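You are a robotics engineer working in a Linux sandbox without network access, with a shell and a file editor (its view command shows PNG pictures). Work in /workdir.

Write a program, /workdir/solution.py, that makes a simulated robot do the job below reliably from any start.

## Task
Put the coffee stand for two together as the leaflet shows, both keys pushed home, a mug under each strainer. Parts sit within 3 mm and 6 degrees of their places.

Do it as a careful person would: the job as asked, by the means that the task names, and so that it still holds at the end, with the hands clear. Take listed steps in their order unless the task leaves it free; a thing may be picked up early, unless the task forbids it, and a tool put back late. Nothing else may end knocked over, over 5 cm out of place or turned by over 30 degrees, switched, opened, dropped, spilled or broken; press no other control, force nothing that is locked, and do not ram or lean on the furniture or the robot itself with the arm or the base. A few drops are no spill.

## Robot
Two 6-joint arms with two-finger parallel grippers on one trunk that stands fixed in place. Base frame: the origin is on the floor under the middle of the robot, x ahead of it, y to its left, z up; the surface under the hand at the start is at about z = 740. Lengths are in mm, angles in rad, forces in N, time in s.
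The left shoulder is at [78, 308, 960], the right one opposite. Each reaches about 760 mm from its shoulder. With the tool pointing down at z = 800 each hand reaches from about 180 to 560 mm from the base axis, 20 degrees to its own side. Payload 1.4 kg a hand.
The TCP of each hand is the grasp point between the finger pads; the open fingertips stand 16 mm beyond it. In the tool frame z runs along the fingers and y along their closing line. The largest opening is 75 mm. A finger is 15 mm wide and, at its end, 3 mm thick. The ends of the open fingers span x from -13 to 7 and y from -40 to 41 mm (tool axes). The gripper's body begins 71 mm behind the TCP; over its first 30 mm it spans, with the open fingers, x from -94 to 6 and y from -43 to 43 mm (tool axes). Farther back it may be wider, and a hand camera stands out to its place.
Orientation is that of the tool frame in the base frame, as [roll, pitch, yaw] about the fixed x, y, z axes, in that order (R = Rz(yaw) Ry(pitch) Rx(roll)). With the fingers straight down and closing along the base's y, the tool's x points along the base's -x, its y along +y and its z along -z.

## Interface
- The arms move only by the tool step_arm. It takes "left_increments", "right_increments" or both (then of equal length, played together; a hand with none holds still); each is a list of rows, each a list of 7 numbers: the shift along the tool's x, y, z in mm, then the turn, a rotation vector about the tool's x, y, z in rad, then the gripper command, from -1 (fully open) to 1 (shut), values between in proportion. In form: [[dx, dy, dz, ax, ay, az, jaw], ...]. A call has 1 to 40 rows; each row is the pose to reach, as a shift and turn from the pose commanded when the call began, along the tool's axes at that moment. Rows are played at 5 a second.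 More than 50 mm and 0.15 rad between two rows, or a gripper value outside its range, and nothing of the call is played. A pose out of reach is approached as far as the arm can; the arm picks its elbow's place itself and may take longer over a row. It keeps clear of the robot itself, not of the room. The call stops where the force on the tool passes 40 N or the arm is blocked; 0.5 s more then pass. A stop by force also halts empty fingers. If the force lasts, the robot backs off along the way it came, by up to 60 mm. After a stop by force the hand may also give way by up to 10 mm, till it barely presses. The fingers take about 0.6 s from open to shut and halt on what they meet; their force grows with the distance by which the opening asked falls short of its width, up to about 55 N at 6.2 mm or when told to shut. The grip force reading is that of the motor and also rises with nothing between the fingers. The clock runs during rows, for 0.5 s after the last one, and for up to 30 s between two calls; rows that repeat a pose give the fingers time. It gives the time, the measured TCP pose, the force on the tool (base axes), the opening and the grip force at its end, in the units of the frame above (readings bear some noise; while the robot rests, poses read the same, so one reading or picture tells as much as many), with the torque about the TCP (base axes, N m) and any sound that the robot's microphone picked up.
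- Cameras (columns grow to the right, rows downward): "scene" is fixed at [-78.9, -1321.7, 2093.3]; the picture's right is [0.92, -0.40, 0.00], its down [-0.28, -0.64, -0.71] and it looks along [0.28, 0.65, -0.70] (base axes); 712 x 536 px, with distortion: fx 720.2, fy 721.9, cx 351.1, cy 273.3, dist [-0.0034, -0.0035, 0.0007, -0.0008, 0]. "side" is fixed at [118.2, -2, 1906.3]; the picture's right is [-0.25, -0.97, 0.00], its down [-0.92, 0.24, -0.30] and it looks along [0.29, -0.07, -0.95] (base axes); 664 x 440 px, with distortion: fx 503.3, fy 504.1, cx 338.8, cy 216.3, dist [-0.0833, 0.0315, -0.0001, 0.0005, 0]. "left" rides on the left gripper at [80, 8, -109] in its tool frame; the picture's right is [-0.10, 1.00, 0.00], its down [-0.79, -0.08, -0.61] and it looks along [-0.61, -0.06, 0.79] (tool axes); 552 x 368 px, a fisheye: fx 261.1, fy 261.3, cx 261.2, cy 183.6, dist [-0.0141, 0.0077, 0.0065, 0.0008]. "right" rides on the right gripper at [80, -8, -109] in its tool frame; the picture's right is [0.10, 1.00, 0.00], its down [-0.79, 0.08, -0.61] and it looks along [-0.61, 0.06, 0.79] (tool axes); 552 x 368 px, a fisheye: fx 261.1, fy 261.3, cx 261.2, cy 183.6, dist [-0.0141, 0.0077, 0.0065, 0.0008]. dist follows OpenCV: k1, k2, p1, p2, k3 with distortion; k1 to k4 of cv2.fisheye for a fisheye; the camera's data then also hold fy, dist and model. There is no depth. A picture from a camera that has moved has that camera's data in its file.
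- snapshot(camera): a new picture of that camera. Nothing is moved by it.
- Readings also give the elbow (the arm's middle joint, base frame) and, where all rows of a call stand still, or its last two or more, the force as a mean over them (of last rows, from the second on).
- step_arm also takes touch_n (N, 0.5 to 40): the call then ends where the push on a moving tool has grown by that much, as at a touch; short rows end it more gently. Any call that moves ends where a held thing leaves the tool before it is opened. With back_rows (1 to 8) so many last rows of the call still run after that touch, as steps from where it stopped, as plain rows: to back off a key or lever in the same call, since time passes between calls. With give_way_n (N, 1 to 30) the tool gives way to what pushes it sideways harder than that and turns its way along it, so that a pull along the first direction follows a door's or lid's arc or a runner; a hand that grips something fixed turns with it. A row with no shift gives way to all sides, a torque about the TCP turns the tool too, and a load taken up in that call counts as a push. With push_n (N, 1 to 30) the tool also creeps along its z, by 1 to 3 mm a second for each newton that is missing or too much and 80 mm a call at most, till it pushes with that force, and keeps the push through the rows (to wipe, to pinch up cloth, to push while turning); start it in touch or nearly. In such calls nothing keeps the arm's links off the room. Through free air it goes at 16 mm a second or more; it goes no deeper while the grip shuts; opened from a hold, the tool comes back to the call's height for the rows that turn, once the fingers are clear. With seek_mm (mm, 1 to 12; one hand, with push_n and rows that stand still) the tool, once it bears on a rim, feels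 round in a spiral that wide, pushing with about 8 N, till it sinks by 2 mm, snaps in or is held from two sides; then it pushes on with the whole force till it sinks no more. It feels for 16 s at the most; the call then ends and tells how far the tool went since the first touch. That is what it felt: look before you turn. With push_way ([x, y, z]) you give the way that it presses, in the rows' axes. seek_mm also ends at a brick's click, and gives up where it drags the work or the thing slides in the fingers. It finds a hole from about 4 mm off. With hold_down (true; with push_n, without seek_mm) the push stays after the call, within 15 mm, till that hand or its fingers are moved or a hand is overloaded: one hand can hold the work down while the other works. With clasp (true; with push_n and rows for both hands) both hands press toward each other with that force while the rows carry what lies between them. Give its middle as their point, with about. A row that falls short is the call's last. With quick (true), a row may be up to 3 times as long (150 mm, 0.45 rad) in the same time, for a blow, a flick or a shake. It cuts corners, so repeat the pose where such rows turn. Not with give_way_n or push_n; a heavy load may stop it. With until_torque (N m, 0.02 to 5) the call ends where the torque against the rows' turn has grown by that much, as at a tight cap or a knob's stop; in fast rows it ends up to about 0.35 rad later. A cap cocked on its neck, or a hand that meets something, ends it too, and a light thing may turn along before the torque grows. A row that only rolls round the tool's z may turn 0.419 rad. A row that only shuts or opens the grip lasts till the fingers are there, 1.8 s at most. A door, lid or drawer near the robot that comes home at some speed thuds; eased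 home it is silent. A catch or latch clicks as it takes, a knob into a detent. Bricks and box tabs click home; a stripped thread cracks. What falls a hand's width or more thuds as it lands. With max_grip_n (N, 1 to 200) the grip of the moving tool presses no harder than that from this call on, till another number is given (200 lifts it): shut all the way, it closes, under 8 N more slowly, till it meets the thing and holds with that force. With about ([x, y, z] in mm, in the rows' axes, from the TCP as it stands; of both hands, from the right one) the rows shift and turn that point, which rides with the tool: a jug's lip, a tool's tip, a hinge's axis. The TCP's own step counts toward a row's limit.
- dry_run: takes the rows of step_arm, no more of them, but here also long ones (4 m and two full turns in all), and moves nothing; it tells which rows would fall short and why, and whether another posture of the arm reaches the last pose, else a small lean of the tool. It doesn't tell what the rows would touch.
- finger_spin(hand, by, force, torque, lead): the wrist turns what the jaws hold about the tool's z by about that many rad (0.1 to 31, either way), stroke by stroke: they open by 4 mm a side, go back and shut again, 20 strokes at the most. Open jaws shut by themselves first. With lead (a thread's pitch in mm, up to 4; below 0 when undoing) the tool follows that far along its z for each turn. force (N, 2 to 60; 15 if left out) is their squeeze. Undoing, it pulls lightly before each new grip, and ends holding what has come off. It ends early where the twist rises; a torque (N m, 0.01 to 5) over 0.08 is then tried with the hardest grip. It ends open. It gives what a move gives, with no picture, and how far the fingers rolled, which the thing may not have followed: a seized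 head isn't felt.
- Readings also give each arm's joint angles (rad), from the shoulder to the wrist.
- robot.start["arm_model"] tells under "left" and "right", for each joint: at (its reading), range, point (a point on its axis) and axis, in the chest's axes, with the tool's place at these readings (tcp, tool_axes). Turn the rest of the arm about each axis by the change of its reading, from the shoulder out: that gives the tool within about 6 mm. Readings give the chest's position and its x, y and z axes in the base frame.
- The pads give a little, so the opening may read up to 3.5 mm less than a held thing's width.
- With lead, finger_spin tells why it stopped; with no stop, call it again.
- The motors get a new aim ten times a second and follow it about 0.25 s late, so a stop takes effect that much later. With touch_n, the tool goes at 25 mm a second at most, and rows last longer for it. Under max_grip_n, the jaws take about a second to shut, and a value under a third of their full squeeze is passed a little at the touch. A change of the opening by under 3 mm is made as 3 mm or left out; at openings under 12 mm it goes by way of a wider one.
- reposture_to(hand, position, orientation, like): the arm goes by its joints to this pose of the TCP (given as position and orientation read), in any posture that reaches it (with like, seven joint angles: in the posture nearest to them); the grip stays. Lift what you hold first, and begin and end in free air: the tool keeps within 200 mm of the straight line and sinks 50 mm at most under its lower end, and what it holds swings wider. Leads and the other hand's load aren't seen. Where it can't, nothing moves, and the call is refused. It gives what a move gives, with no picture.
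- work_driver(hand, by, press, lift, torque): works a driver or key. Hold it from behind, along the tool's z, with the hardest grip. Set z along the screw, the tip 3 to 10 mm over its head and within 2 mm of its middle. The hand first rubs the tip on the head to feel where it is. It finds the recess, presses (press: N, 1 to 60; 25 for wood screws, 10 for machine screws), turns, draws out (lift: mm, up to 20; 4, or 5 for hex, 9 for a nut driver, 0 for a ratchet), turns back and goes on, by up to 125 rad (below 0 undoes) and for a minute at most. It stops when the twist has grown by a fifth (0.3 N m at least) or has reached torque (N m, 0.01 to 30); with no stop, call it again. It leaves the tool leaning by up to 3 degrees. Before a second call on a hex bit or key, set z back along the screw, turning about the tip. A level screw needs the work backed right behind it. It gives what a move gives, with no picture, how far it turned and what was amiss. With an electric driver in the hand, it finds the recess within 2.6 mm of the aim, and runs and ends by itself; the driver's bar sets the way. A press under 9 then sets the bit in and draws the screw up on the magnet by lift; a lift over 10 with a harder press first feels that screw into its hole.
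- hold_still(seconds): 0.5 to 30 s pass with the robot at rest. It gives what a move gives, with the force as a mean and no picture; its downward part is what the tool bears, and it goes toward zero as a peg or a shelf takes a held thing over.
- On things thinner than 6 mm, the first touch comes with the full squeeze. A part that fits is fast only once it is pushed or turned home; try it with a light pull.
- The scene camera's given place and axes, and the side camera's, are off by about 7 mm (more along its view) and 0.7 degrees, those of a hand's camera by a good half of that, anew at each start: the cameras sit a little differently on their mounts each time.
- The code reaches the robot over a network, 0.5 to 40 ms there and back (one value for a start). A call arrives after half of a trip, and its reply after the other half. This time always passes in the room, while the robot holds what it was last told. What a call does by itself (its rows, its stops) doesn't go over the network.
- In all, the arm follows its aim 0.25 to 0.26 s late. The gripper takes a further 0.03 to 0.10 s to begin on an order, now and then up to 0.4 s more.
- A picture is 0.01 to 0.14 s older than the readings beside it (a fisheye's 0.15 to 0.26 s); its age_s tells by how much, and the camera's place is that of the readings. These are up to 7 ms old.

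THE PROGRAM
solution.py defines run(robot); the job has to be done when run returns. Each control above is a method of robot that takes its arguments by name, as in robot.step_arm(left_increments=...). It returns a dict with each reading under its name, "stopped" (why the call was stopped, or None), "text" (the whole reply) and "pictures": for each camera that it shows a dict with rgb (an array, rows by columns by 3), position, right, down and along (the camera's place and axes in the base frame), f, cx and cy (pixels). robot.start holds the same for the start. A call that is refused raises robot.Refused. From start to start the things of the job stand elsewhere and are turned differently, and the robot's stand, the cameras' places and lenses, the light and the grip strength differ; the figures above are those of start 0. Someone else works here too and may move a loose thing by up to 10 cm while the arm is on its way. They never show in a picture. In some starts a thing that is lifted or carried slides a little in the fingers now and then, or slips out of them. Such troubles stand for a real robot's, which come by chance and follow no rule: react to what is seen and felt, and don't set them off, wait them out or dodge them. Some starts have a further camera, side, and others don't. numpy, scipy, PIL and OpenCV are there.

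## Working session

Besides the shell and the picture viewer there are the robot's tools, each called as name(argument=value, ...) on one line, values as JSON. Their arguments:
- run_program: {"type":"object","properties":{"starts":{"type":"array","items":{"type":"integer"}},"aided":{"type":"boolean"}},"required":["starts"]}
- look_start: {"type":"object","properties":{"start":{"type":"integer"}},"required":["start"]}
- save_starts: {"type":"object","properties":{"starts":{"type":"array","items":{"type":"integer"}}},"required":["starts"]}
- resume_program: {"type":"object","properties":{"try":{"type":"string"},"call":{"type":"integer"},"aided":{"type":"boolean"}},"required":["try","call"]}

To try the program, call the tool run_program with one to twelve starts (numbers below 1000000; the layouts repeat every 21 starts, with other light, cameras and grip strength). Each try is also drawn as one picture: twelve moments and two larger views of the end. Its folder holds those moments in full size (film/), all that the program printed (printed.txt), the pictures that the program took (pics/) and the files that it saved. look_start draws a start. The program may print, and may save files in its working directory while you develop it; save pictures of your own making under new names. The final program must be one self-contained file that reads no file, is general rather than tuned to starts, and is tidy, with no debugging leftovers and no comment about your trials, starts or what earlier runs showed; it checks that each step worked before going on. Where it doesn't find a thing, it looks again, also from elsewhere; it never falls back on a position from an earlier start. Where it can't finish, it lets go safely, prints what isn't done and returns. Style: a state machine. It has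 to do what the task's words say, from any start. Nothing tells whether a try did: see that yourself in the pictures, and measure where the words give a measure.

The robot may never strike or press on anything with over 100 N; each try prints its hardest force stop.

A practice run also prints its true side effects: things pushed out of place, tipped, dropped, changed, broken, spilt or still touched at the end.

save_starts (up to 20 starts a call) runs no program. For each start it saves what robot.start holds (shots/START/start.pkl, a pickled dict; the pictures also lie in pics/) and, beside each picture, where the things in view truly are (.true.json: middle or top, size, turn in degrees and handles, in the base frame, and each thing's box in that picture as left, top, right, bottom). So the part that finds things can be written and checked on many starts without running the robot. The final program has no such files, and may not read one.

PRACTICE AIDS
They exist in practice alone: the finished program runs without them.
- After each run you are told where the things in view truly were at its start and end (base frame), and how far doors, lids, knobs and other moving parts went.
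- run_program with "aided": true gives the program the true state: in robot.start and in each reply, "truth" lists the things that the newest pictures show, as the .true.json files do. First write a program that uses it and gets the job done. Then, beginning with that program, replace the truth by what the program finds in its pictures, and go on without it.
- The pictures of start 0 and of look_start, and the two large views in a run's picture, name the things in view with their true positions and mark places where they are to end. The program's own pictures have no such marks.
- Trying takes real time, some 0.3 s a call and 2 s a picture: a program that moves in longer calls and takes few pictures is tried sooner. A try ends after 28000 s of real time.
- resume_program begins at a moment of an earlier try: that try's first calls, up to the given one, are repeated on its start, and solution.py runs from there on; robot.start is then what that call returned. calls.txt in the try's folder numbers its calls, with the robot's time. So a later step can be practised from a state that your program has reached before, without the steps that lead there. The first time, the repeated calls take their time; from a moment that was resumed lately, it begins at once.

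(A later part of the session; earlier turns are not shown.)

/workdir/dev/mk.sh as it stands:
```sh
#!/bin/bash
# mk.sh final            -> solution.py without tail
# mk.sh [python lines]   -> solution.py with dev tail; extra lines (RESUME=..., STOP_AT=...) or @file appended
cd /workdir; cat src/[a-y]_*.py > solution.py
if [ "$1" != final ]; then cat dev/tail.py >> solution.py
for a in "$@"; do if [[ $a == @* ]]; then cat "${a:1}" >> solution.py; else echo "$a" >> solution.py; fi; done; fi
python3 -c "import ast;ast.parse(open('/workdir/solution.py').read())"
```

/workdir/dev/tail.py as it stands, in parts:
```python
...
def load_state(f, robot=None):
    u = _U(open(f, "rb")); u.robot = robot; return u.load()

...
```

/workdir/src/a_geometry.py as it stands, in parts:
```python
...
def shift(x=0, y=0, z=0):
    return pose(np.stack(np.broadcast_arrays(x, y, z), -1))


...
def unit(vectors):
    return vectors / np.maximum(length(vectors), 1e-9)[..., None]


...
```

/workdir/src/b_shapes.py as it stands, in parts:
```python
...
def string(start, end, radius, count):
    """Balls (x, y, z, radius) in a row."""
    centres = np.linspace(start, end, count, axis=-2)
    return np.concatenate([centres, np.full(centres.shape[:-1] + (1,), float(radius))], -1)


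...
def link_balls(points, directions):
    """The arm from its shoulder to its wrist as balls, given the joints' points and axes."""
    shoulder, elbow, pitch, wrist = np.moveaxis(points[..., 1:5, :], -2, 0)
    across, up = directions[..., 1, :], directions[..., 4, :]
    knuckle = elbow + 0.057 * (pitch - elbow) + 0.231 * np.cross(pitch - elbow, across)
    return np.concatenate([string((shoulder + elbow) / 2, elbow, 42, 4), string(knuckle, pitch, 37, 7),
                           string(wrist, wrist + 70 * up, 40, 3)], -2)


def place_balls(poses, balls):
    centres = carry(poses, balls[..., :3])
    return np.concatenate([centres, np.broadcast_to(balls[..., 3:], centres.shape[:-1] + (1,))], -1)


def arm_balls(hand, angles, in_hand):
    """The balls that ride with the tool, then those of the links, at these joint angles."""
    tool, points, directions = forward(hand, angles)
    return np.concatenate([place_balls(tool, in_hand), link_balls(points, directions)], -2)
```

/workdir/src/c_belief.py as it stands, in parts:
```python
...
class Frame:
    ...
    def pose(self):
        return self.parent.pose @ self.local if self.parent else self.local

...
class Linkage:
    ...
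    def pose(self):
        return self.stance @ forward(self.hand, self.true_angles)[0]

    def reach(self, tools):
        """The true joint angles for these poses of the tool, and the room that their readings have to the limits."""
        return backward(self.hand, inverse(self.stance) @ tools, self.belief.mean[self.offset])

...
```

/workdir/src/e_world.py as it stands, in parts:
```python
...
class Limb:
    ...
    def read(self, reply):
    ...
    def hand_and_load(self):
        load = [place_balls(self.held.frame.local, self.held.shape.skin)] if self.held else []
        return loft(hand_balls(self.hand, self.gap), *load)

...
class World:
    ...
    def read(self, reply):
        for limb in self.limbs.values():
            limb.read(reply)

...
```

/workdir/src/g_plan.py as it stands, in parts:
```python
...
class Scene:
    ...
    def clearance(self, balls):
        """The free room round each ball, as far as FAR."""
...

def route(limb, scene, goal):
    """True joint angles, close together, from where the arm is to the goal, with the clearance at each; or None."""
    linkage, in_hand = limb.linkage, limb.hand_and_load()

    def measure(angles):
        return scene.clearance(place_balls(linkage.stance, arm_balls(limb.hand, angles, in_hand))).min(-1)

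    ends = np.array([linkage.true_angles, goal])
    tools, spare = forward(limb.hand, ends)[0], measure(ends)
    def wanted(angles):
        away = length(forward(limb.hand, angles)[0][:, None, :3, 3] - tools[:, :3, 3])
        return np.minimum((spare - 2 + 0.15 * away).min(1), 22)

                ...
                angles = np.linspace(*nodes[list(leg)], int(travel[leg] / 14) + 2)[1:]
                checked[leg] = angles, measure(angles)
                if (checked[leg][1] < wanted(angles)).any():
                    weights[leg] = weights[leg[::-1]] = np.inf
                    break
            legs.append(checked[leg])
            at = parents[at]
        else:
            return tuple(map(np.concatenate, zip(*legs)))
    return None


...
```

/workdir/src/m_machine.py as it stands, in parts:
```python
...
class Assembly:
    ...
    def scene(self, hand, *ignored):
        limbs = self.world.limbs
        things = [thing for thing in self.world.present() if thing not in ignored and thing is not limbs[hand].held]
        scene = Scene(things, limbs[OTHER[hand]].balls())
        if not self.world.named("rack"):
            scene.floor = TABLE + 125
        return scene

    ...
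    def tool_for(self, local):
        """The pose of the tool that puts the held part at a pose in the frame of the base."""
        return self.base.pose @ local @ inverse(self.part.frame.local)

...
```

```bash
cd /workdir; cat src/m_machine.py dev/tail.py dev/common.py
```

```text
# -------------------------------------------------------------------------------------------- state machine

@dataclass(eq=False)
class Seat:
    """A place on the stand, in the frame of the base, and the part that has been fitted there."""
    name: str
    local: np.ndarray
    part: Thing = None


class Assembly:
    """The state machine. Each state is a method that does one step, checks it and gives the next state."""

    def __init__(self, robot):
        self.robot, self.world = robot, World(robot.start)
        self.arms = {hand: Arm(robot, self.world, hand) for hand in HANDS}
        self.seats = [Seat(name, local) for name, locals_ in STEPS for local in locals_]
        self.base, self.leaflet = self.world.add("base", BASE), self.world.add("leaflet", LEAFLET)
        for seat in sorted(self.seats, key=lambda seat: -KINDS[seat.name].shape.radius * (seat.name != "strainer")):
            self.world.add(seat.name, KINDS[seat.name].shape)
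        self.part = self.move = self.seat = None
        self.avoided, self.troubles, self.readied = [], 0, False

    def run(self, state=None):
        state = state or self.survey
        while state:
            try:
                state = self.enter(state)
            except (Trouble, self.robot.Refused) as trouble:
                print("Trouble:", trouble)
                self.troubles += 1
                state = self.recover if self.troubles < 25 else self.give_up

    def enter(self, state):
        return state()

    # Looking.

    def look(self, camera, fingers=False):
        """Takes a picture and learns from it. A loose part that isn't where it should show is missing from then on."""
        world = self.world
        if camera in HANDS:
            self.arms[camera].rest()
        view = View(self.robot.snapshot(camera=camera)["pictures"][camera], world.cameras[camera])
        things = [thing for thing in world.present() if thing.shape.clear]
        view.fits = world.observe(view, things + world.limbs[camera].fingers if fingers else things)
        for thing, fit in view.fits.items():
            close = camera in HANDS and length(thing.pose[:3, 3] - view.frame.pose[:3, 3]) < 330 + thing.shape.radius
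            if fit.quality > GOOD_FIT:
                if close and not thing.confirmed and fit.points > 20:
                    thing.confirmed = not thing.kind or world.turn_right(view, thing) > 4
            elif thing.kind and thing.status == "loose" and world.in_plain_sight(view, thing) and (close or camera not in HANDS):
                thing.status = "missing"
        world.map_table(view)
        for thing in world.things:
            if thing.status == "missing":
                world.find(view, thing, thing.kind.rests if thing.kind else SAME, 0.42)
        return view

    def fixed_cameras(self):
        return sorted(set(self.world.cameras) - set(HANDS), reverse=True)

    def scene(self, hand, *ignored):
        limbs = self.world.limbs
        things = [thing for thing in self.world.present() if thing not in ignored and thing is not limbs[hand].held]
        scene = Scene(things, limbs[OTHER[hand]].balls())
        if not self.world.named("rack"):
            scene.floor = TABLE + 125
        return scene

    def park(self, hand):
        side = 1 if hand == "left" else -1
        goal = pointing(WAIST[hand] + [140, side * 190, 60], side * 55, 20)
        if apart(self.world.limbs[hand].pose, goal)[0] > 30:
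            self.arms[hand].travel(goal, self.scene(hand))

    def watch(self, hand, points, beside=None):
        """Brings a free hand's camera to where it shows some points well, and looks. Gives the view, or None."""
        goals = vantages(self.world, hand, self.scene(hand), points, beside)
        for goal in goals[:3]:
            if route(self.world.limbs[hand], self.scene(hand), self.world.limbs[hand].linkage.reach(goal)[0]):
                self.arms[hand].set_gap(75)
                self.arms[hand].travel(goal, self.scene(hand))
                return self.look(hand)
        return None

    def watch_with_either(self, points):
        for hand in sorted(HANDS, key=lambda hand: length(points.mean(0) - WAIST[hand])):
            if not self.world.limbs[hand].held and self.watch(hand, points):
                return True
        return False

    # States.

    def survey(self):
        """Finds the things with the fixed cameras, and relates the hands' cameras to them."""
        for hand in HANDS:
            self.park(hand)
        for camera in self.fixed_cameras():
            self.look(camera)
        middle = np.mean([thing.pose[:3, 3] for thing in self.world.present()] or [(500, 0, TABLE)], 0)
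        for hand in HANDS:
            toward = middle - WAIST[hand]
            yaw = np.degrees(np.arctan2(toward[Y], toward[X]))
            for swing, pitch, roll in ((0, 0, 0), (-20 * np.sign(yaw), 0, 60 * np.sign(yaw))):
                goal = pose(WAIST[hand]) @ turn(Z, yaw + swing) @ pointing((290, 0, 10), 0, pitch, roll)
                self.arms[hand].travel(goal, self.scene(hand))
                self.look(hand, fingers=True)
            self.park(hand)
        return self.locate

    def locate(self):
        """Looks from ever new places until every thing is found and has been seen from near by."""
        world = self.world
        spots = list(RANDOM.permutation(PLAN[::35, ::35][world.table[::35, ::35] > 0]))
        for _ in range(30):
            doubtful = [thing for thing in world.things if thing.status == "loose" and not thing.confirmed and thing is not self.leaflet]
            if doubtful:
                thing = doubtful[0]
                thing.looks += 1
                seen = self.watch_with_either(carry(thing.pose, thing.shape.skin[:, :3]))
                thing.confirmed |= thing.status == "loose" and (not seen or thing.looks > 2)
            elif any(thing.status == "missing" for thing in world.things) and spots:
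                self.watch_with_either(np.r_[spots.pop(), TABLE][None])
            else:
                break
        if any(thing.status == "missing" for thing in world.things):
            return self.give_up
        if not world.named("rack"):
            world.add_fixtures()
        return self.choose

    def choose(self):
        """Picks the next part in the leaflet's order and plans its first move."""
        for hand in HANDS:
            self.park(hand)
        self.look(self.fixed_cameras()[0])
        if any(thing.status == "missing" or thing.kind and not thing.confirmed for thing in self.world.things):
            return self.locate
        open_seats = [seat for seat in self.seats if not seat.part]
        if not open_seats:
            return self.inspect
        name = open_seats[0].name
        parts = [part for part in self.world.named(name) if part.status == "loose"]
        for part in sorted(parts, key=lambda part: min(length(part.pose[:3, 3] - waist) for waist in WAIST.values())):
            if self.plan(part):
                return self.fetch
        raise Trouble(f"no way to bring a {name} to its place")

    def plan(self, part):
        seats = [seat for seat in self.seats if not seat.part and seat.name == part.name]
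        scene = Scene([thing for thing in self.world.present() if thing is not part])
        planner = Planner(self.world, part, scene, self.avoided)
        self.part, self.move = part, planner.plan(self.base.pose @ [seat.local for seat in seats], self.world.stops(part))
        if self.move and self.move.ending == "seat":
            self.seat = min(seats, key=lambda seat: apart(self.base.pose @ seat.local, self.move.goal)[0])
        if self.move and self.move.ending != "hand":
            self.move.goal = inverse(self.base.pose) @ self.move.goal
        return self.move

    def exit_for(self, hand, grasp, placed):
        """The pose from which an open hand comes in for a grasp, or to which it leaves."""
        tool = placed @ grasp.tools
        scene = self.scene(hand, self.part)
        cost, chosen = exit_costs(self.world.limbs[hand].linkage, scene, tool[None], grasp[None])
        return tool @ pose(EXITS[chosen[0] if np.isfinite(cost[0]) else grasp.exits.argmax()])

    def take(self, hand, grasp):
        """Comes up to the part, looks at it once more, and shuts the fingers on it."""
        arm, part = self.arms[hand], self.part
        arm.set_gap(grasp.openings)
        for _ in range(3):
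            expected = part.pose
            arm.travel(self.exit_for(hand, grasp, expected), self.scene(hand))
            fit = self.look(hand).fits.get(part)
            distance, angle = apart(expected, part.pose)
            if not fit or fit.quality < GOOD_FIT or distance > 25 or angle > 25:
                raise Trouble(f"the {part.name} isn't where it was")
            if distance < 6 and angle < 6:
                break
        tool, start = part.pose @ grasp.tools, self.exit_for(hand, grasp, part.pose)
        arm.nudge(start)
        arm.glide(between(start, tool, 0.55))
        arm.settle(between(start, tool, 0.55), 1)
        arm.glide(tool, 7)
        arm.settle(tool, 0.7)
        arm.set_gap(0)
        if not -5 < arm.limb.gap - grasp.widths < 7 or arm.limb.gap < 1:
            arm.set_gap(grasp.openings)
            arm.glide(start)
            raise Trouble(f"the fingers don't hold the {part.name}")
        self.world.hold(arm.limb, part, grasp)

    def leave(self, hand, grasp, placed):
        arm = self.arms[hand]
        arm.set_gap(grasp.openings)
        way_out = arm.limb.pose @ inverse(placed @ grasp.tools) @ self.exit_for(hand, grasp, placed)
        arm.glide(between(arm.limb.pose, way_out, 0.4), 7)
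        arm.glide(way_out, 20)

    def fetch(self):
        arm = self.arms[self.move.hand]
        self.take(arm.hand, self.move.grasp)
        arm.glide(shift(z=self.world.lift(self.part)) @ arm.limb.pose, 11)
        return self.carry

    def measure_held(self, hand):
        self.world.loosen(self.part)
        fit = self.look(hand).fits.get(self.part)
        if not fit or fit.quality < GOOD_FIT:
            raise Trouble(f"the {self.part.name} doesn't show in the fingers")

    def carry(self):
        """Sees how the part sits in the fingers, and plans from there."""
        self.measure_held(self.world.holder(self.part).hand)
        if not self.plan(self.part):
            raise Trouble(f"no way on with the {self.part.name}")
        return {"seat": self.fit, "stop": self.set_down, "hand": self.hand_over}[self.move.ending]

    def tool_for(self, local):
        """The pose of the tool that puts the held part at a pose in the frame of the base."""
        return self.base.pose @ local @ inverse(self.part.frame.local)

    def set_down(self):
        arm, goal = self.arms[self.move.hand], self.move.goal
        self.park(OTHER[arm.hand])
        lift = self.world.lift(self.part)
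        arm.travel(shift(z=lift + 8) @ self.tool_for(goal), self.scene(arm.hand))
        self.measure_held(arm.hand)
        arm.settle(shift(z=lift) @ self.tool_for(goal), 1.5)
        arm.glide(shift(z=11) @ self.tool_for(goal))
        short = arm.press(self.tool_for(goal), np.array([0, 0, -1.0]), 5)
        if short > 8:
            arm.glide(shift(z=lift) @ self.tool_for(goal))
            raise Trouble(f"the {self.part.name} meets something on its way down")
        placed, grasp = self.part.pose, replace(arm.limb.grasp, tools=inverse(self.part.frame.local))
        self.world.let_go(arm.limb, "loose", goal[2, 3])
        self.leave(arm.hand, grasp, placed)
        self.look(arm.hand)
        return self.fetch if self.part.status == "loose" and self.plan(self.part) else self.choose

    def hand_over(self):
        move, part = self.move, self.part
        giver, taker = self.arms[move.hand], self.arms[OTHER[move.hand]]
        self.park(taker.hand)
        giver.travel(move.goal @ move.grasp.tools, self.scene(giver.hand))
        giver.settle(move.goal @ move.grasp.tools, 3)
        self.world.loosen(part)
        self.take(taker.hand, move.taker)
        self.leave(giver.hand, move.grasp, part.pose)
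        self.park(giver.hand)
        return self.carry

    def fit(self):
        """Brings the part over its seat, lines it up by sight, and presses it in."""
        arm, part, goal = self.arms[self.move.hand], self.part, self.move.goal
        kind, entry = part.kind, np.array(part.kind.entry, float)
        self.park(OTHER[arm.hand])
        arm.travel(self.tool_for(goal @ pose(entry + 8 * unit(entry))), self.scene(arm.hand))
        arm.settle(self.tool_for(goal @ pose(entry)), 2)
        self.measure_held(arm.hand)
        return self.insert

    def insert(self):
        arm, part, goal = self.arms[self.move.hand], self.part, self.move.goal
        kind, entry = part.kind, np.array(part.kind.entry, float)
        nose = part.frame.local[:3, 3]
        if part.name in ("post", "board", "key", "crest"):
            near = carry(part.pose, part.shape.skin[:, :3])
            near = near[near @ (part.pose[:3, :3] @ unit(entry)) < (near @ (part.pose[:3, :3] @ unit(entry))).min() + 22]
            self.watch(OTHER[arm.hand], loft(near, near - part.pose[:3, :3] @ entry * 0.4), arm.limb.camera.pose[:3, 3])
        way = -(self.base.pose @ goal)[:3, :3] @ unit(entry)
        rim = self.tool_for(goal @ pose(unit(entry) * (kind.engagement + 7)))
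        arm.glide(rim, 8)
        arm.settle(rim, 0.5, nose)
        short = arm.press(self.tool_for(goal), way, 12 if part.name in ("post", "board", "crest") else 5)
        if short > 2.5:
            arm.glide(self.tool_for(goal @ pose(entry)))
            raise Trouble(f"the {part.name} stops {short:.0f} mm short of its seat")
        return self.release

    def release(self):
        arm, part = self.arms[self.move.hand], self.part
        placed, grasp = part.pose, replace(arm.limb.grasp, tools=inverse(part.frame.local))
        self.world.let_go(arm.limb, "fitted")
        self.leave(arm.hand, grasp, placed)
        self.look(arm.hand)
        self.seat.part = part
        return self.choose

    def recover(self):
        return None

    def inspect(self):
        return None

    def give_up(self):
        print("Not done:", ", ".join(seat.name for seat in self.seats if not seat.part))
        return None


def run(robot):
    Assembly(robot).run()


# ===== development tail (not part of the final program) =====
import os, pickle, sys, time, traceback
os.environ.setdefault("OMP_NUM_THREADS", "1")
np.set_printoptions(precision=1, suppress=True, linewidth=170)
_G = globals()
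_SH = {id(v): k for k, v in _G.items() if isinstance(v, Shape)}
_SH.update({id(f): ("F", i) for i, f in enumerate(FINGERS)})

class _P(pickle.Pickler):
    def persistent_id(self, o):
        if isinstance(o, type) and _G.get(o.__name__) is o and o.__module__ == Shape.__module__: return ("cls", o.__name__)
        if isinstance(o, Shape): return ("shape", _SH[id(o)])
        if isinstance(o, Kind): return ("kind", o.name)
        if isinstance(o, Spy): return ("robot",)
class _U(pickle.Unpickler):
    robot = None
    def persistent_load(self, p):
        if p[0] == "cls": return _G[p[1]]
        if p[0] == "shape": return _G[p[1]] if isinstance(p[1], str) else FINGERS[p[1][1]]
        if p[0] == "kind": return KINDS[p[1]]
        return self.robot
def load_state(f, robot=None):
    u = _U(open(f, "rb")); u.robot = robot; return u.load()

_LOG = None
def log(*a):
    global _LOG
    _LOG = _LOG or open("log.txt", "a"); print(*a, file=_LOG, flush=True)

class Spy:
    def __init__(s, robot, n=0):
        s.r, s.n, s.start, s.Refused, s.clock, s.truth, s.calls = robot, n, robot.start, robot.Refused, 0, {}, open("calls.pkl", "ab")
    def __getattr__(s, name):
        def f(**k):
            r = getattr(s.r, name)(**k); s.n += 1; s.last = r; s.clock = r.get("clock", s.clock)
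            if name == "step_arm":
                h = "left" if "left_increments" in k else "right"; rows = np.array(k[h + "_increments"])
                odd = r["stopped"] or "as far as" in r["text"] or "sound" in r["text"] or "hear" in r["text"]
                log(f"  #{s.n} {s.clock:.1f} {h[0]} n{len(rows)} d{rows[-1,:3]} p{np.array(r[h+'_position'])} F{np.array(r[h+'_contact_force'])} g{r[h+'_finger_gap']} {r[h+'_gripper_force']}", {a: b for a, b in k.items() if "incr" not in a} or "", ("\n!! " + str(r["stopped"]) + " | " + " ".join(l for l in r["text"].splitlines() if not l.startswith(("left_", "right_", "chest", "clock")))) if odd else "")
            pickle.dump((s.n, name, k, {a: b for a, b in r.items() if a != "pictures"}), s.calls); s.calls.flush()
            return r
        return f

_NAMES = {'stand base': 'base', 'top board': 'board', 'wooden key': 'key', 'painted crest': 'crest', 'drip dish': 'dish', 'blue enamel mug': 'mug', 'strainer cone': 'strainer', 'stand post': 'post'}
def draw(world, view, sc=2):
    im = cv2.resize(np.ascontiguousarray((255 * (view.rgb / 230).clip(0, 1) ** .7).astype('uint8')[..., ::-1]), None, fx=sc, fy=sc, interpolation=cv2.INTER_CUBIC)
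    bl = world.blockers(view.frame); C = inverse(view.frame.pose)
    for t in [t for t in world.present() if t.shape.clear] + [t for t in view.fits if t.name == "finger"]:
        e = visible_edges(view, t.shape, C @ t.pose, bl(t), 3); u = view.pixels(carry(C @ t.pose, e.points)); f = view.fits.get(t)
        col = (255, 255, 0) if f is None else (0, 255, 0) if f.quality > GOOD_FIT else (255, 0, 255)
        for a in u: cv2.circle(im, tuple(np.round(((a + .5) * sc - .5) * 16).astype(int)), 7, col, -1, cv2.LINE_AA, 4)
        if f and len(u): cv2.putText(im, f'{f.quality:.2f}', tuple((u.mean(0) * sc).astype(int)), 0, .45, (0, 255, 255), 1)
    return im
def degs(t): return np.r_[t[:3], np.degrees(t[3:])]

_look, _enter, _plan = Assembly.look, Assembly.enter, Assembly.plan
def _dlook(self, camera, *a, **k):
    w = self.world; before = {t: (t.status, t.pose) for t in w.things}; b0 = self.base.pose; t0 = time.time()
    os.makedirs("ck", exist_ok=True); os.makedirs("ov", exist_ok=True)
    if camera in HANDS and DUMP: _P(open(f"ck/look{self.robot.n + 2:04d}.pkl", "wb")).dump((self, camera))
    view = _look(self, camera, *a, **k)
    if DUMP: pickle.dump(self.robot.last["pictures"][camera], open(f"ck/pic{self.robot.n:04d}.pkl", "wb"))
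    txt = " ".join(f"{t.name[:3]}:{f.quality:.2f}/{f.points}" for t, f in view.fits.items())
    chg = " ".join(f"{t.name}:{before[t][0]}>{t.status}" if before[t][0] != t.status else f"{t.name}~{apart(inverse(b0) @ before[t][1], inverse(self.base.pose) @ t.pose)[0]:.0f}" for t in w.things if before[t][0] != t.status or t.status != "missing" and apart(inverse(b0) @ before[t][1], inverse(self.base.pose) @ t.pose)[0] > 4)
    log(f"LOOK #{self.robot.n} {camera} {time.time() - t0:.1f}s", txt, "|", chg)
    p = self.part
    if p is not None and p.status != "missing":
        rel = inverse(self.base.pose) @ p.pose; rows = adjoint(inverse(p.pose)) @ (p.frame.jacobian() - self.base.frame.jacobian())
        line = f"     {p.name} {p.status} in base {degs(to_twist(rel))} sd {np.array2string(degs(np.sqrt(np.diag(w.belief.about(rows)))), precision=2)}"
        if p.status == "held": line += f" off grasp {degs(to_twist(inverse(w.holder(p).grasp.tools) @ inverse(p.frame.local)))}"
        log(line)
    for t in self.robot.last.get("truth", []) if isinstance(self.robot.last.get("truth"), list) else (self.robot.last.get("truth") or {}).get("things", []):
        if p is not None and _NAMES.get(t["name"]) in (p.name, "base"): log("     truth", t["name"], t["centre"], t.get("yaw"), t.get("tilt"), t.get("foot_top_z"))
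    cv2.imwrite(f"ov/{self.robot.n:04d}.jpg", draw(w, view), [1, 88])
    return view
def _denter(self, state):
    os.makedirs("ck", exist_ok=True)
    _P(open(f"ck/{self.robot.n:04d}_{state.__name__}.pkl", "wb")).dump((self, state.__name__))
    log(f"STATE #{self.robot.n} t={self.robot.clock:.0f} real={time.time() - _T0:.0f} {state.__name__} {self.part.name if self.part else ''}")
    if STOP_AT and STOP_AT(self, state.__name__): return None
    try: return _enter(self, state)
    except Trouble as e: log("TROUBLE", e); raise
def _dplan(self, part, *a, **k):
    t0 = time.time(); m = _plan(self, part, *a, **k)
    log(f"PLAN {part.name} {time.time() - t0:.1f}s", m and f"{m.hand} w{m.grasp.widths:.0f} tcp{m.grasp.tools[:3, 3]} z{np.array2string(m.grasp.tools[:3, 2], precision=2)} > {m.ending} {m.goal[:3, 3]} cost {m.cost:.1f}")
    return m
Assembly.look, Assembly.enter, Assembly.plan = _dlook, _denter, _dplan
RESUME, STOP_AT, DUMP, EXPERIMENT, _T0 = None, None, True, None, time.time()

def run(robot):
    try:
        if RESUME:
            spy = Spy(robot, int(os.path.basename(RESUME)[:4])); machine, state = load_state(RESUME, spy)
            if "left_position" in robot.start: machine.world.read(robot.start)
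            if EXPERIMENT: return EXPERIMENT(machine)
            machine.run(getattr(machine, state))
        else: Assembly(Spy(robot)).run()
    except Exception:
        log(traceback.format_exc()); print(traceback.format_exc()[-900:])
    log(f"END real={time.time() - _T0:.0f}")
import glob,json,pickle,time,sys,os
np.set_printoptions(precision=2, suppress=True, linewidth=170)
NAMES={'stand base':'base','top board':'board','wooden key':'key','painted crest':'crest','drip dish':'dish','blue enamel mug':'mug','strainer cone':'strainer','stand post':'post'}
SH=dict(base=BASE,board=BOARD,key=KEY,crest=CREST,dish=DISH,mug=MUG,strainer=STRAINER,post=POST)
def truthpose(t):
    k=NAMES[t['name']];c=np.array(t['centre'],float);R=turn(Z,t['yaw'])
    if k=='post' and t['tilt']>45: R=R@turn(Y,-90);return k,pose(c)@R@shift(z=-117)
    p=(pose(c)@R@pose(-np.array({'mug':[11,0,0],'strainer':[0,-22,0]}.get(k,[0,0,0]))));p[2,3]=t['foot_top_z'][0]
    return k,p
def truth(i):
    th={}
    for f in glob.glob(f'/workdir/shots/{i}/pics/*.true.json'):
        for t in json.load(open(f))['things']: th[(t['name'],tuple(t['centre']))]=t
    out=[truthpose(t) for k,t in sorted(th.items()) if k[0] in NAMES]
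    if 'base' not in dict(out):
        c=dict(out)['crest'];out.append(('base',c@shift(-85,-380,-4)@turn(Z,-90)))
    return out
def bright(rgb,sc=2): return cv2.resize(np.ascontiguousarray((255*(rgb/230).clip(0,1)**.7).astype('uint8')[...,::-1]),None,fx=sc,fy=sc,interpolation=cv2.INTER_CUBIC)
def overlay(world,view,fits,sc=2,things=None):
    im=bright(view.rgb,sc);bl=world.blockers(view.frame);C=inverse(view.frame.pose)
    for t in things or fits:
        e=visible_edges(view,t.shape,C@t.pose,bl(t),3);u=view.pixels(carry(C@t.pose,e.points));f=fits.get(t);col=(255,255,0) if f is None else (0,255,0) if f.quality>GOOD_FIT else (255,0,255)
        for a in u: cv2.circle(im,tuple(np.round(((a+.5)*sc-.5)*16).astype(int)),7,col,-1,cv2.LINE_AA,4)
        if f and len(u): cv2.putText(im,f'{f.quality:.2f}',tuple((u.mean(0)*sc).astype(int)),0,.45,(0,255,255),1)
    return im
def sheet(ims,cols,f='/workdir/tmp/a.png'):
    ims=[cv2.resize(i,ims[0].shape[1::-1]) for i in ims]
    while len(ims)%cols: ims.append(ims[0]*0)
    cv2.imwrite(f,np.vstack([np.hstack(ims[i:i+cols]) for i in range(0,len(ims),cols)]))
def deg(t): return np.r_[t[:3],np.degrees(t[3:])]
def true_world(i):
    s=pickle.load(open(f'/workdir/shots/{i}/start.pkl','rb'));w=World(s);tr=truth(i);B=dict(tr)['base']
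    def add(k,sh,M,st='loose'): t=w.add(k,sh);t.put(st,M,spread(.3,.1));return t
    for k,M in tr: add(k,SH[k],M,'fixed' if k=='base' else 'loose')
    add('battens',BATTENS,B,'fixed');add('leaflet',LEAFLET,B@shift(0,250,5),'fixed')
    a,b=[t.pose for t in w.named('strainer')];add('rack',RACK,pose((a[:3,3]+b[:3,3])/2-[0,0,27],a[:3,:3]),'fixed')
    add('holder',HOLDER,dict(tr)['crest']@shift(z=-4),'fixed')
    q=carry(inverse(B),np.c_[PLAN.reshape(-1,2),np.zeros(PLAN.size//2)]);w.table=((abs(q[:,0])<700)&(q[:,1]>-350)&(q[:,1]<500)).reshape(PLAN.shape[:2]).astype('uint8')
    return w,B
def tooltxt(w,hand,T):
    a,r=w.limbs[hand].linkage.reach(T);return f'p{np.degrees(np.arccos(-T[2,2])):.0f}r{r:.2f}'
def ballname(b,n):
    nf=len(FINGER_BALLS)
    return 'fing%.0f'%FINGER_BALLS[b,2] if b<nf else 'palm' if b<nf+12 else 'motor' if b<nf+15 else 'stalk' if b<nf+19 else 'cam' if b==nf+19 else 'upper' if b<n-10 else 'fore' if b<n-3 else 'wrist'
def why(w,p,placed,way,top=4,things=None,G=None):
    G=G or p.kind.grasps;things=things or [t for t in w.present() if t is not p];sc=Scene(things);out=[]
    for hand in HANDS:
        L=w.limbs[hand].linkage;st=[(0,0),(1,0),(.4,0)]
        T=np.array([pose(s*np.array(way,float))@placed@G.tools@shift(z=-b) for s,b in st]);A,R=L.reach(T)
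        ok=np.flatnonzero(R.min(0)>0.05)
        if not len(ok): print('   ',hand,'no IK, best room %.2f'%R.min(0).max(),R[:,R.min(0).argmax()]);continue
        Bs=np.array([place_balls(L.stance,arm_balls(hand,A[k,ok],hand_balls(hand,(G.widths if s else G.openings)[ok]))) for k,(s,b) in enumerate(st)])
        C=sc.clearance(Bs);C[...,:len(FINGER_BALLS)]-=1.5;C[...,len(FINGER_BALLS):]-=6
        for j in np.argsort(-C.min((0,2)))[:top]:
            k,b=np.unravel_index(C[:,j].argmin(),C[:,j].shape);ball=Bs[k,j,b]
            d={t.name:t.shape.distance(carry(inverse(t.pose),ball[None,:3]))[0] for t in things};d['table']=ball[2]-TABLE;d['trunk']=TRUNK.distance(ball[None,:3])[0]
            print('   ',hand,len(ok),'w%.0f'%G.widths[ok[j]],'tcp',G.tools[ok[j],:3,3].round(),'z',T[0,ok[j],:3,2].round(2),'J',np.degrees(A[0,ok[j]]).round(),'room %.2f'%R[:,ok[j]].min(),'clear %.1f'%C[k,j,b],st[k],ballname(b,C.shape[-1]),min(d,key=d.get))
def advance(w,B,upto):
    for name,seats in STEPS:
        if name==upto: return B@seats
        if name in os.environ.get('SKIP',''): continue
        for p,s in zip(w.named(name),B@seats): p.put('fitted',s,spread(.3,.1))
```

```bash
cd /workdir; dev/mk.sh "STOP_AT=lambda m,s: s=='fetch' and m.part.name=='post'"
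```

```text
(no output)
```

run_program(starts=[12], aided=true)

```text
start 12: the program ran to its end; ended at 92 s after 54 calls; force stops 0; side effects: duo dish1 is still touched; picture: runs/008_start12/film.png
truly, at the start (base frame, mm): stand post middle [500.0, 224.0, 749.0], turned -179.0 degrees; wooden key middle [279.0, 328.0, 750.0], turned -104.0 degrees; drip dish middle [437.0, -261.0, 748.0], turned -174.0 degrees; blue enamel mug middle [720.0, -273.0, 771.0], turned -55.0 degrees; strainer cone middle [412.0, -449.0, 812.0], turned 0.0 degrees; stand post middle [504.0, 316.0, 749.0], turned 180.0 degrees; wooden key middle [649.0, 254.0, 750.0], turned 96.0 degrees; drip dish middle [289.0, -165.0, 748.0], turned -32.0 degrees; blue enamel mug middle [588.0, -260.0, 771.0], turned 97.0 degrees; strainer cone middle [508.0, -449.0, 812.0], turned 0.0 degrees; top board middle [600.0, 0.0, 759.0], turned -90.0 degrees; painted crest middle [530.0, 380.0, 776.0], turned 0.0 degrees; stand base middle [445.0, 0.0, 756.0], turned -90.0 degrees
truly, at the end (base frame, mm): stand post middle [500.0, 224.0, 749.0], turned -179.0 degrees; wooden key middle [279.0, 328.0, 750.0], turned -104.0 degrees; drip dish middle [437.0, -261.0, 748.0], turned -174.0 degrees; blue enamel mug middle [720.0, -273.0, 771.0], turned -55.0 degrees; strainer cone middle [412.0, -449.0, 812.0], turned 0.0 degrees; stand post middle [504.0, 316.0, 749.0], turned 180.0 degrees; wooden key middle [649.0, 254.0, 750.0], turned 96.0 degrees; drip dish middle [292.0, -164.0, 771.0], turned -32.0 degrees; blue enamel mug middle [588.0, -260.0, 771.0], turned 97.0 degrees; strainer cone middle [508.0, -449.0, 812.0], turned 0.0 degrees; top board middle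 [600.0, 0.0, 759.0], turned -90.0 degrees; painted crest middle [530.0, 380.0, 776.0], turned 0.0 degrees; stand base middle [445.0, 0.0, 756.0], turned -90.0 degrees
Trouble: the right arm has no free way
```

```bash
cd /workdir; cat runs/008_start12/log.txt | cut -c1-260; ls runs/008_start12/ov
```

```text
STATE #0 t=0 real=0 survey 
  #1 3.0 l n12 d[110.8 372.9 -56.5] p[ 201.8  493.  1022.7] F[3.1 2.3 3. ] g74.9 0.0  
  #2 5.8 r n11 d[ 144.  -302.1  -51.1] p[ 202.8 -491.9 1024.8] F[ 2.2 -0.3  1.6] g74.9 0.0  
LOOK #3 side 10.2s  | base:missing>loose leaflet:missing>loose board:missing>loose post:missing>loose post:missing>loose mug:missing>loose mug:missing>loose crest:missing>loose dish:missing>loose dish:missing>loose key:missing>loose key:missing>loose
LOOK #4 scene 9.3s boa:0.70/449 bas:0.78/332 lea:0.76/307 pos:0.66/152 pos:0.77/148 mug:0.78/107 mug:0.72/106 dis:0.73/93 dis:0.69/84 cre:0.70/58 key:0.88/34 key:0.87/24 | board~8 strainer:missing>loose strainer:missing>loose
  #5 21.1 l n16 d[ 243.7 -285.1  -39.1] p[295.1 130.8 973.1] F[-2.9  2.4 -2.1] g74.9 0.0  
  #6 21.9 l n1 d[0. 0. 0.] p[295.4 130.9 973.1] F[-0.2  1.  -0.7] g74.9 0.2  
LOOK #7 left 2.8s bas:0.75/252 pos:0.65/164 fin:0.62/178 fin:0.69/151 pos:0.66/124 boa:0.60/208 lea:0.61/99 dis:0.70/81 cre:0.73/61 key:0.84/34 str:0.70/58 | 
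  #8 26.1 l n14 d[ 7.8 96.5  3.8] p[346.7 212.6 968.4] F[ 1.1 -0.2  0.2] g74.9 0.0  
  #9 26.9 l n1 d[0. 0. 0.] p[346.7 212.5 968.4] F[ 0.9 -0.2 -0.1] g74.9 0.1  
LOOK #10 left 2.5s boa:0.74/384 bas:0.79/287 pos:0.73/173 fin:0.61/151 fin:0.65/148 pos:0.64/101 lea:0.77/83 cre:0.73/61 key:0.77/43 | 
  #11 29.8 l n9 d[-72.8 305.8 -52.4] p[ 207.4  495.  1021.4] F[0.2 4.  1.5] g74.9 0.0  
  #12 33.6 r n16 d[238.  285.1 -36.9] p[ 298.6 -137.3  972.8] F[-0.3 -1.7 -1.7] g74.9 0.0  
  #13 34.4 r n1 d[0. 0. 0.] p[ 298.5 -137.4  972.7] F[-2.3 -0.5 -1.1] g74.9 0.0  
LOOK #14 right 2.5s bas:0.71/286 boa:0.37/183 fin:0.72/122 fin:0.67/161 mug:0.66/108 dis:0.58/104 dis:0.77/98 mug:0.57/64 str:0.74/38 str:0.80/12 key:0.79/23 | 
  #15 38.7 r n15 d[  21.  -112.1    7.6] p[ 346.1 -237.9  964.4] F[-0.8  1.6 -0.5] g74.9 0.0  
  #16 39.5 r n1 d[0. 0. 0.] p[ 346.1 -237.9  964.4] F[ 1.4  0.4 -0.5] g74.9 0.1  
LOOK #17 right 2.6s boa:0.63/364 bas:0.79/240 lea:0.58/141 fin:0.66/142 fin:0.74/119 dis:0.63/106 str:0.64/57 str:0.75/31 dis:0.67/35 mug:0.50/35 | 
  #18 42.8 r n9 d[ -84.4 -271.4  -36. ] p[ 209.7 -487.4 1010.6] F[-1.   1.1 -2.2] g74.9 0.1  
STATE #18 t=43 real=53 locate 
  #19 46.8 r n17 d[ 29.5 422.8  86.9] p[ 555.6 -249.5  919.5] F[-6.9 -1.  -1.9] g74.9 0.0  
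  #20 47.6 r n1 d[0. 0. 0.] p[ 556.6 -248.8  919.8] F[-1.3  0.6  0.1] g74.9 0.0  
LOOK #21 right 3.0s bas:0.71/339 boa:0.63/266 mug:0.69/184 mug:0.55/146 lea:0.63/88 pos:0.75/60 pos:0.78/70 cre:0.78/39 dis:0.83/38 | 
  #22 51.5 l n10 d[  -3.9 -339.    90.6] p[488.6 311.2 922.4] F[ 4.4 -0.3  0.5] g74.9 0.1  
  #23 52.3 l n1 d[0. 0. 0.] p[488.9 312.  922.3] F[ 0.   0.2 -0.3] g74.9 0.2  
LOOK #24 left 2.7s lea:0.65/116 pos:0.75/113 cre:0.79/107 key:0.77/61 pos:0.76/22 | 
  #25 54.9 l n7 d[ 96.3 188.8 -67.3] p[270.1 319.4 914.6] F[ 3.6  0.4 -0.1] g74.9 0.0  
  #26 55.6 l n1 d[0. 0. 0.] p[270.1 319.9 914.8] F[ 1.5 -0.7  0.5] g74.9 0.0  
LOOK #27 left 2.2s pos:0.65/164 pos:0.69/138 lea:0.61/78 bas:0.50/75 key:0.72/72 cre:0.76/62 key:0.87/35 boa:0.80/33 | 
  #28 58.2 r n7 d[190.  -84.3 -12.2] p[ 481.5 -444.3  906.4] F[ 5.5 -4.5  0.8] g74.9 0.1  
  #29 59.0 r n1 d[0. 0. 0.] p[ 480.8 -443.9  906. ] F[ 1.6 -0.7  0.2] g74.9 0.1  
LOOK #30 right 3.4s str:0.64/245 boa:0.59/214 str:0.62/201 bas:0.55/190 lea:0.48/96 mug:0.68/93 mug:0.61/86 pos:0.71/58 dis:0.75/52 pos:0.75/49 dis:0.65/35 cre:0.78/27 key:0.72/19 key:0.65/13 | 
STATE #30 t=59 real=75 choose 
  #31 61.8 l n7 d[-140.5  154.4  -54.8] p[ 204.6  496.1 1018.6] F[ 0.9 -0.9 -1.2] g74.9 0.0  
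  #32 65.8 r n17 d[ 127.5  143.8 -219.4] p[ 211.1 -483.9 1011. ] F[ 1.5 -1.   1.5] g74.9 0.1  
LOOK #33 side 1.7s boa:0.71/271 lea:0.83/233 bas:0.74/173 pos:0.70/82 pos:0.66/78 mug:0.76/62 str:0.78/63 str:0.85/56 dis:0.66/54 dis:0.76/53 mug:0.75/56 cre:0.83/25 key:0.73/23 key:0.82/20 | 
PLAN dish 5.4s right w70 tcp[ 1.4  0.4 22. ] z[ 0.  0. -1.] > seat [56.  0. 30.] cost 2.2
STATE #33 t=66 real=88 fetch dish
  #34 76.0 r n18 d[257.9 236.2 119.2] p[ 286.1 -176.3  820.1] F[-3.9 -3.5  1.3] g74.9 0.0  
  #35 76.8 r n1 d[0. 0. 0.] p[ 285.6 -176.4  819.6] F[-0.4 -0.6  0.3] g74.9 0.0  
LOOK #36 right 2.5s dis:0.77/192 dis:0.68/147 mug:0.72/134 mug:0.74/73 bas:0.51/69 boa:0.36/13 key:0.64/21 lea:0.62/11 | 
     dish loose in base [ 165.  -157.5    0.4   -0.1    0.1  -59.8] sd [0.25 0.34 0.48 0.2  0.21 0.37]
     truth drip dish [437.0, -261.0, 748.0] -174.0 0 [740.0, 756.0]
     truth drip dish [289.0, -165.0, 748.0] -32.0 0 [740.0, 756.0]
     truth stand base [445.0, 0.0, 756.0] -90.0 0 [740.0, 773.0]
  #37 78.1 r n1 d[-3.9 -0.9 -1.4] p[ 289.8 -173.7  821. ] F[-0.9 -1.4 -0.8] g74.9 0.0  
  #38 78.9 r n1 d[-0.5 -0.  10.6] p[ 290.4 -173.4  811.8] F[-0.2 -0.1  0.4] g74.9 0.1  
  #39 79.6 r n1 d[ 0.3  0.3 12.1] p[ 288.7 -174.3  799.8] F[ 0.9 -0.4  0.2] g74.9 0.0  
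  #40 80.4 r n1 d[-1.3 -0.2 10.6] p[ 289.6 -174.   788.6] F[-0.2  0.   1.2] g74.9 0.0  
  #41 81.1 r n1 d[-0.5  0.   6.4] p[ 289.9 -173.6  783. ] F[-0.5 -0.3 -0.1] g74.9 0.1  
  #42 81.9 r n1 d[-0.1  0.   7.1] p[ 289.9 -173.9  775.1] F[ 2.4  1.6 -0.2] g74.9 0.1  
  #43 82.6 r n1 d[-0.2  0.4  5.6] p[ 287.9 -174.2  769.7] F[-1.2 -0.7  0.5] g74.9 0.0  
  #44 83.4 r n1 d[-2.  -0.8  6.4] p[ 291.  -172.9  764.3] F[-1.6 -0.1  1.5] g74.9 0.1  
  #45 84.3 r n2 d[1.5 0.5 1.2] p[ 288.8 -173.1  761.7] F[1.1 0.2 2.4] g74.9 0.1  
  #46 85.3 r n2 d[-0.1 -0.8 -1.5] p[ 289.3 -174.1  762.5] F[-1.4 -0.3 -0.5] g74.9 0.0  
  #47 86.2 r n2 d[-0.5  0.2 -0.7] p[ 289.7 -172.8  763. ] F[-3.2 -3.3  0.8] g74.9 0.0  
  #48 87.2 r n2 d[ 0.7 -0.4 -0.1] p[ 288.9 -174.6  762.4] F[ 0.3  1.1 -0.9] g74.9 0.1  
  #49 88.1 r n2 d[-1.1  0.3 -0.8] p[ 289.  -174.6  763. ] F[-1.   0.6 -0.4] g74.9 0.0  
  #50 89.5 r n3 d[0. 0. 0.] p[ 290.5 -173.8  764.1] F[0.1 0.2 0.1] g67.7 51.7  
  #51 90.2 r n1 d[  0.6   0.  -10.8] p[ 288.1 -174.5  772.7] F[-0.6  0.2 -1.8] g67.7 52.3  
  #52 91.0 r n1 d[ -1.2  -1.2 -13.2] p[ 291.3 -173.1  787.2] F[-0.2  0.3 -3.6] g67.7 51.7  
STATE #52 t=91 real=112 carry dish
  #53 91.8 r n1 d[0. 0. 0.] p[ 291.4 -173.1  786.9] F[-0.5  1.2 -0.7] g67.7 52.1  
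LOOK #54 right 2.7s dis:0.72/244 dis:0.62/160 mug:0.71/102 mug:0.80/34 boa:0.75/30 bas:0.66/27 key:0.69/19 lea:0.44/14 | 
     dish held in base [ 164.4 -155.8   24.4   -0.8    0.4  -59.5] sd [0.52 0.53 0.76 0.43 0.45 1.42] off grasp [-0.6  0.7 -0.3  0.9 -0.6  0.2]
     truth drip dish [437.0, -261.0, 748.0] -174.0 0 [740.0, 756.0]
     truth drip dish [292.0, -164.0, 771.0] -32.0 1 [763.0, 779.0]
     truth stand base [445.0, 0.0, 756.0] -90.0 0 [740.0, 773.0]
PLAN dish 0.0s right w70 tcp[ 1.1 -0.4 22.3] z[-0.01  0.01 -1.  ] > seat [56.  0. 30.] cost 1.5
STATE #54 t=92 real=114 fit dish
TROUBLE the right arm has no free way
STATE #54 t=92 real=117 recover dish
END real=117
0003.jpg
0004.jpg
0007.jpg
0010.jpg
0014.jpg
0017.jpg
0021.jpg
0024.jpg
0027.jpg
0030.jpg
0033.jpg
0036.jpg
0054.jpg
```

View /workdir/runs/008_start12/film.png

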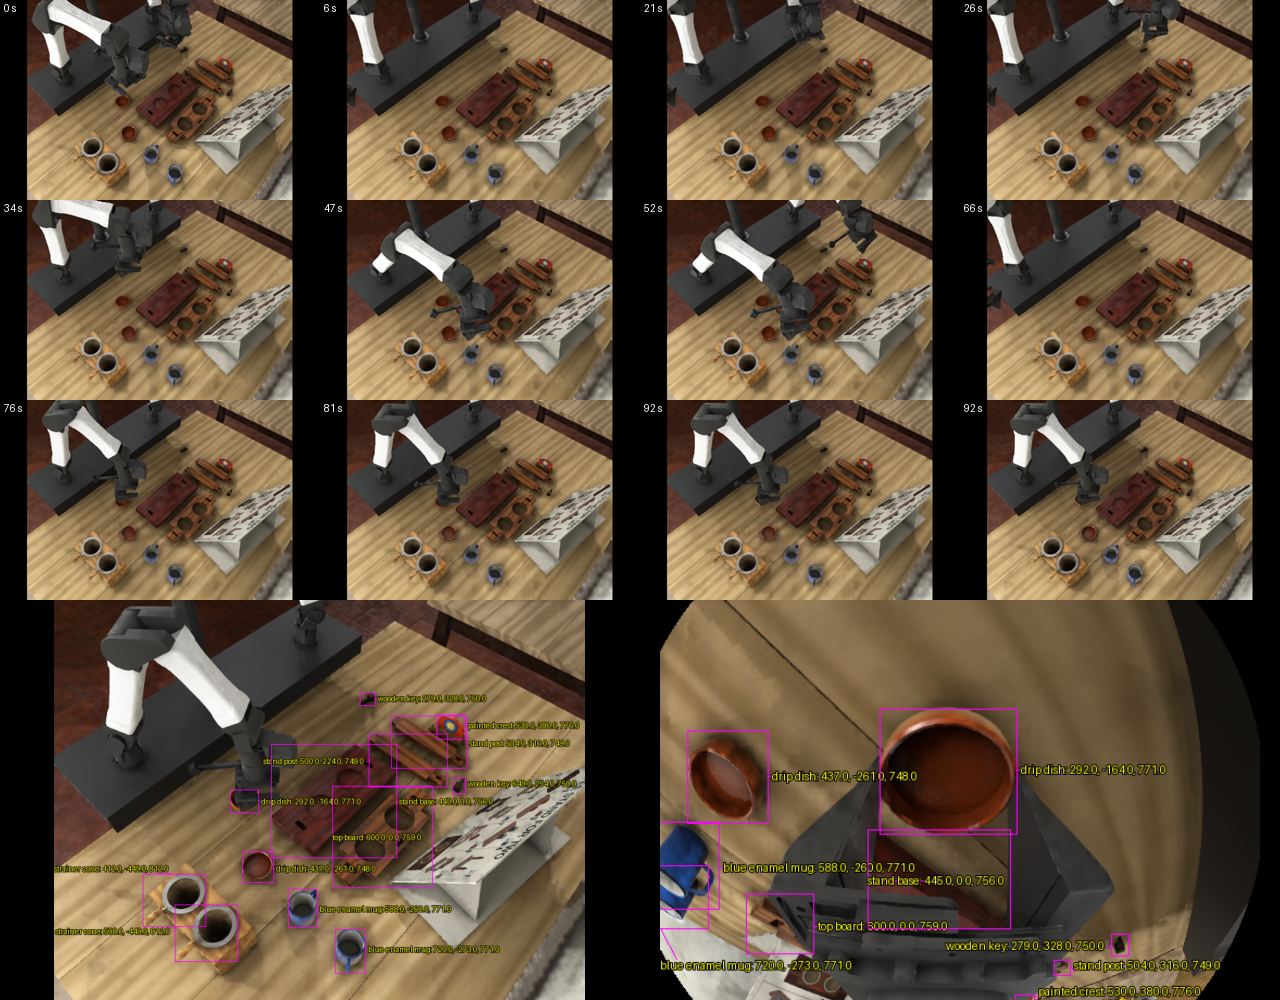

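```bash
cd /workdir; cat dev/lib.py; cat > tmp/r1.py <<'E'
exec(open('/workdir/dev/lib.py').read())
m,s=load_state('/workdir/runs/008_start12/ck/0054_fit.pkl')
limb=m.world.limbs['right'];sc=m.scene('right');L=limb.linkage
e=np.array(m.part.kind.entry,float)
goal=m.tool_for(m.move.goal@pose(e+8*unit(e)))
a,r=L.reach(goal);print(np.degrees(a),r,np.degrees(L.true_angles))
ih=limb.hand_and_load()
for q in (L.true_angles,a):
    b=place_balls(L.stance,arm_balls('right',q,ih));c=sc.clearance(b);print(c.min(),c.argmin(),len(c),b[c.argmin()])
for k in range(5):
    t=time.time();print(route(limb,sc,a) is not None,time.time()-t)
E
OMP_NUM_THREADS=1 python3 tmp/r1.py
```

```text
import glob,json,pickle,time,sys,os
for _f in sorted(glob.glob('/workdir/src/[a-y]_*.py'))+['/workdir/dev/tail.py','/workdir/dev/common.py']: exec(compile(open(_f).read(),_f,'exec'))
[ 34.04  61.78  47.85  69.38  -0.39 -25.9 ] 0.2662250415963562 [ 31.27  26.04 121.28  31.91   0.31 -14.15]
24.64092043738367 106 157 [ 308.73 -184.56  764.64    0.  ]
23.647607736619577 143 157 [ 151.34 -221.96 1027.44   42.  ]
False 2.4927797317504883
False 2.2398078441619873
False 2.4314141273498535
False 2.3210127353668213
False 2.317983388900757
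```

```bash
cd /workdir; cat >> tmp/r1.py <<'E'
g2=shift(z=40)@goal;s2=shift(z=70)@limb.pose
qs=[L.true_angles,L.reach(s2)[0],L.reach(g2)[0],a]
for q0,q1 in zip(qs,qs[1:]):
    q=np.linspace(q0,q1,8);b=place_balls(L.stance,arm_balls('right',q,ih));c=sc.clearance(b);print(c.min(1),c.argmin(1),b[0,c.argmin(1)[0]])
E
sed -i 's/range(5)/range(0)/' tmp/r1.py; OMP_NUM_THREADS=1 python3 tmp/r1.py
```

```text
[ 34.04  61.78  47.85  69.38  -0.39 -25.9 ] 0.2662250415963562 [ 31.27  26.04 121.28  31.91   0.31 -14.15]
24.64092043738367 106 157 [ 308.73 -184.56  764.64    0.  ]
23.647607736619577 143 157 [ 151.34 -221.96 1027.44   42.  ]
[24.64 30.   30.   30.   30.   30.   30.   30.  ] [106  15  15  15  15  15  15  15] [ 308.73 -184.56  764.64    0.  ]
[30.   30.   30.   30.   30.   20.38 15.43 23.11] [ 15  15  15  15  15 143 143 143] [ 329.55 -169.75  875.84    4.55]
[23.11 23.19 23.26 23.34 23.42 23.49 23.57 23.65] [143 143 143 143 143 143 143 143] [ 150.92 -222.3  1028.44   42.  ]
```

```bash
cd /workdir; python3 - <<'E'
import re
p='src/b_shapes.py';s=open(p).read()
s=s.replace("string((shoulder + elbow) / 2, elbow, 42, 4)","string(0.35 * shoulder + 0.65 * elbow, elbow, 42, 4)");open(p,'w').write(s)
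p='src/g_plan.py';s=open(p).read()
s=s.replace('''def route(limb, scene, goal):''','''def route(limb, scene, goal, margin=22):''')
s=s.replace("min(1), 22)","min(1), margin)")
s=s.replace('''            return tuple(map(np.concatenate, zip(*legs)))
    return None
''','''            return tuple(map(np.concatenate, zip(*legs)))
    return route(limb, scene, goal, 10) if margin > 10 else None
''')
open(p,'w').write(s)
E
dev/mk.sh "STOP_AT=lambda m,s: s=='insert' and m.part.name=='post'" "RESUME='/workdir/runs/008_start12/ck/0054_fit.pkl'"
```

```text
(no output)
```

resume_program(try="runs/008_start12", call=54, aided=true)

```text
start 12: the program ran to its end; ended at 422 s after 324 calls; force stops 0; side effects: none; picture: runs/009_start12/film.png
truly, at the start (base frame, mm): stand post middle [500.0, 224.0, 749.0], turned -179.0 degrees; wooden key middle [279.0, 328.0, 750.0], turned -104.0 degrees; drip dish middle [437.0, -261.0, 748.0], turned -174.0 degrees; blue enamel mug middle [720.0, -273.0, 771.0], turned -55.0 degrees; strainer cone middle [412.0, -449.0, 812.0], turned 0.0 degrees; stand post middle [504.0, 316.0, 749.0], turned 180.0 degrees; wooden key middle [649.0, 254.0, 750.0], turned 96.0 degrees; drip dish middle [289.0, -165.0, 748.0], turned -32.0 degrees; blue enamel mug middle [588.0, -260.0, 771.0], turned 97.0 degrees; strainer cone middle [508.0, -449.0, 812.0], turned 0.0 degrees; top board middle [600.0, 0.0, 759.0], turned -90.0 degrees; painted crest middle [530.0, 380.0, 776.0], turned 0.0 degrees; stand base middle [445.0, 0.0, 756.0], turned -90.0 degrees
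truly, at the end (base frame, mm): stand post middle [500.0, 224.0, 749.0], turned -179.0 degrees; wooden key middle [279.0, 328.0, 750.0], turned -104.0 degrees; drip dish middle [446.0, 57.0, 776.0], turned -101.0 degrees; blue enamel mug middle [436.0, -55.0, 803.0], turned -180.0 degrees; strainer cone middle [412.0, -449.0, 812.0], turned 0.0 degrees; stand post middle [265.0, -162.0, 749.0], turned 95.0 degrees; wooden key middle [649.0, 254.0, 750.0], turned 96.0 degrees; drip dish middle [446.0, -55.0, 776.0], turned -17.0 degrees; blue enamel mug middle [435.0, 55.0, 803.0], turned -176.0 degrees; strainer cone middle [508.0, -449.0, 812.0], turned 0.0 degrees; top board middle [600.0, 0.0, 759.0], turned -90.0 degrees; painted crest middle [530.0, 380.0, 776.0], turned 0.0 degrees; stand base middle [445.0, 0.0, 756.0], turned -90.0 degrees
Trouble: the right arm was stopped
```

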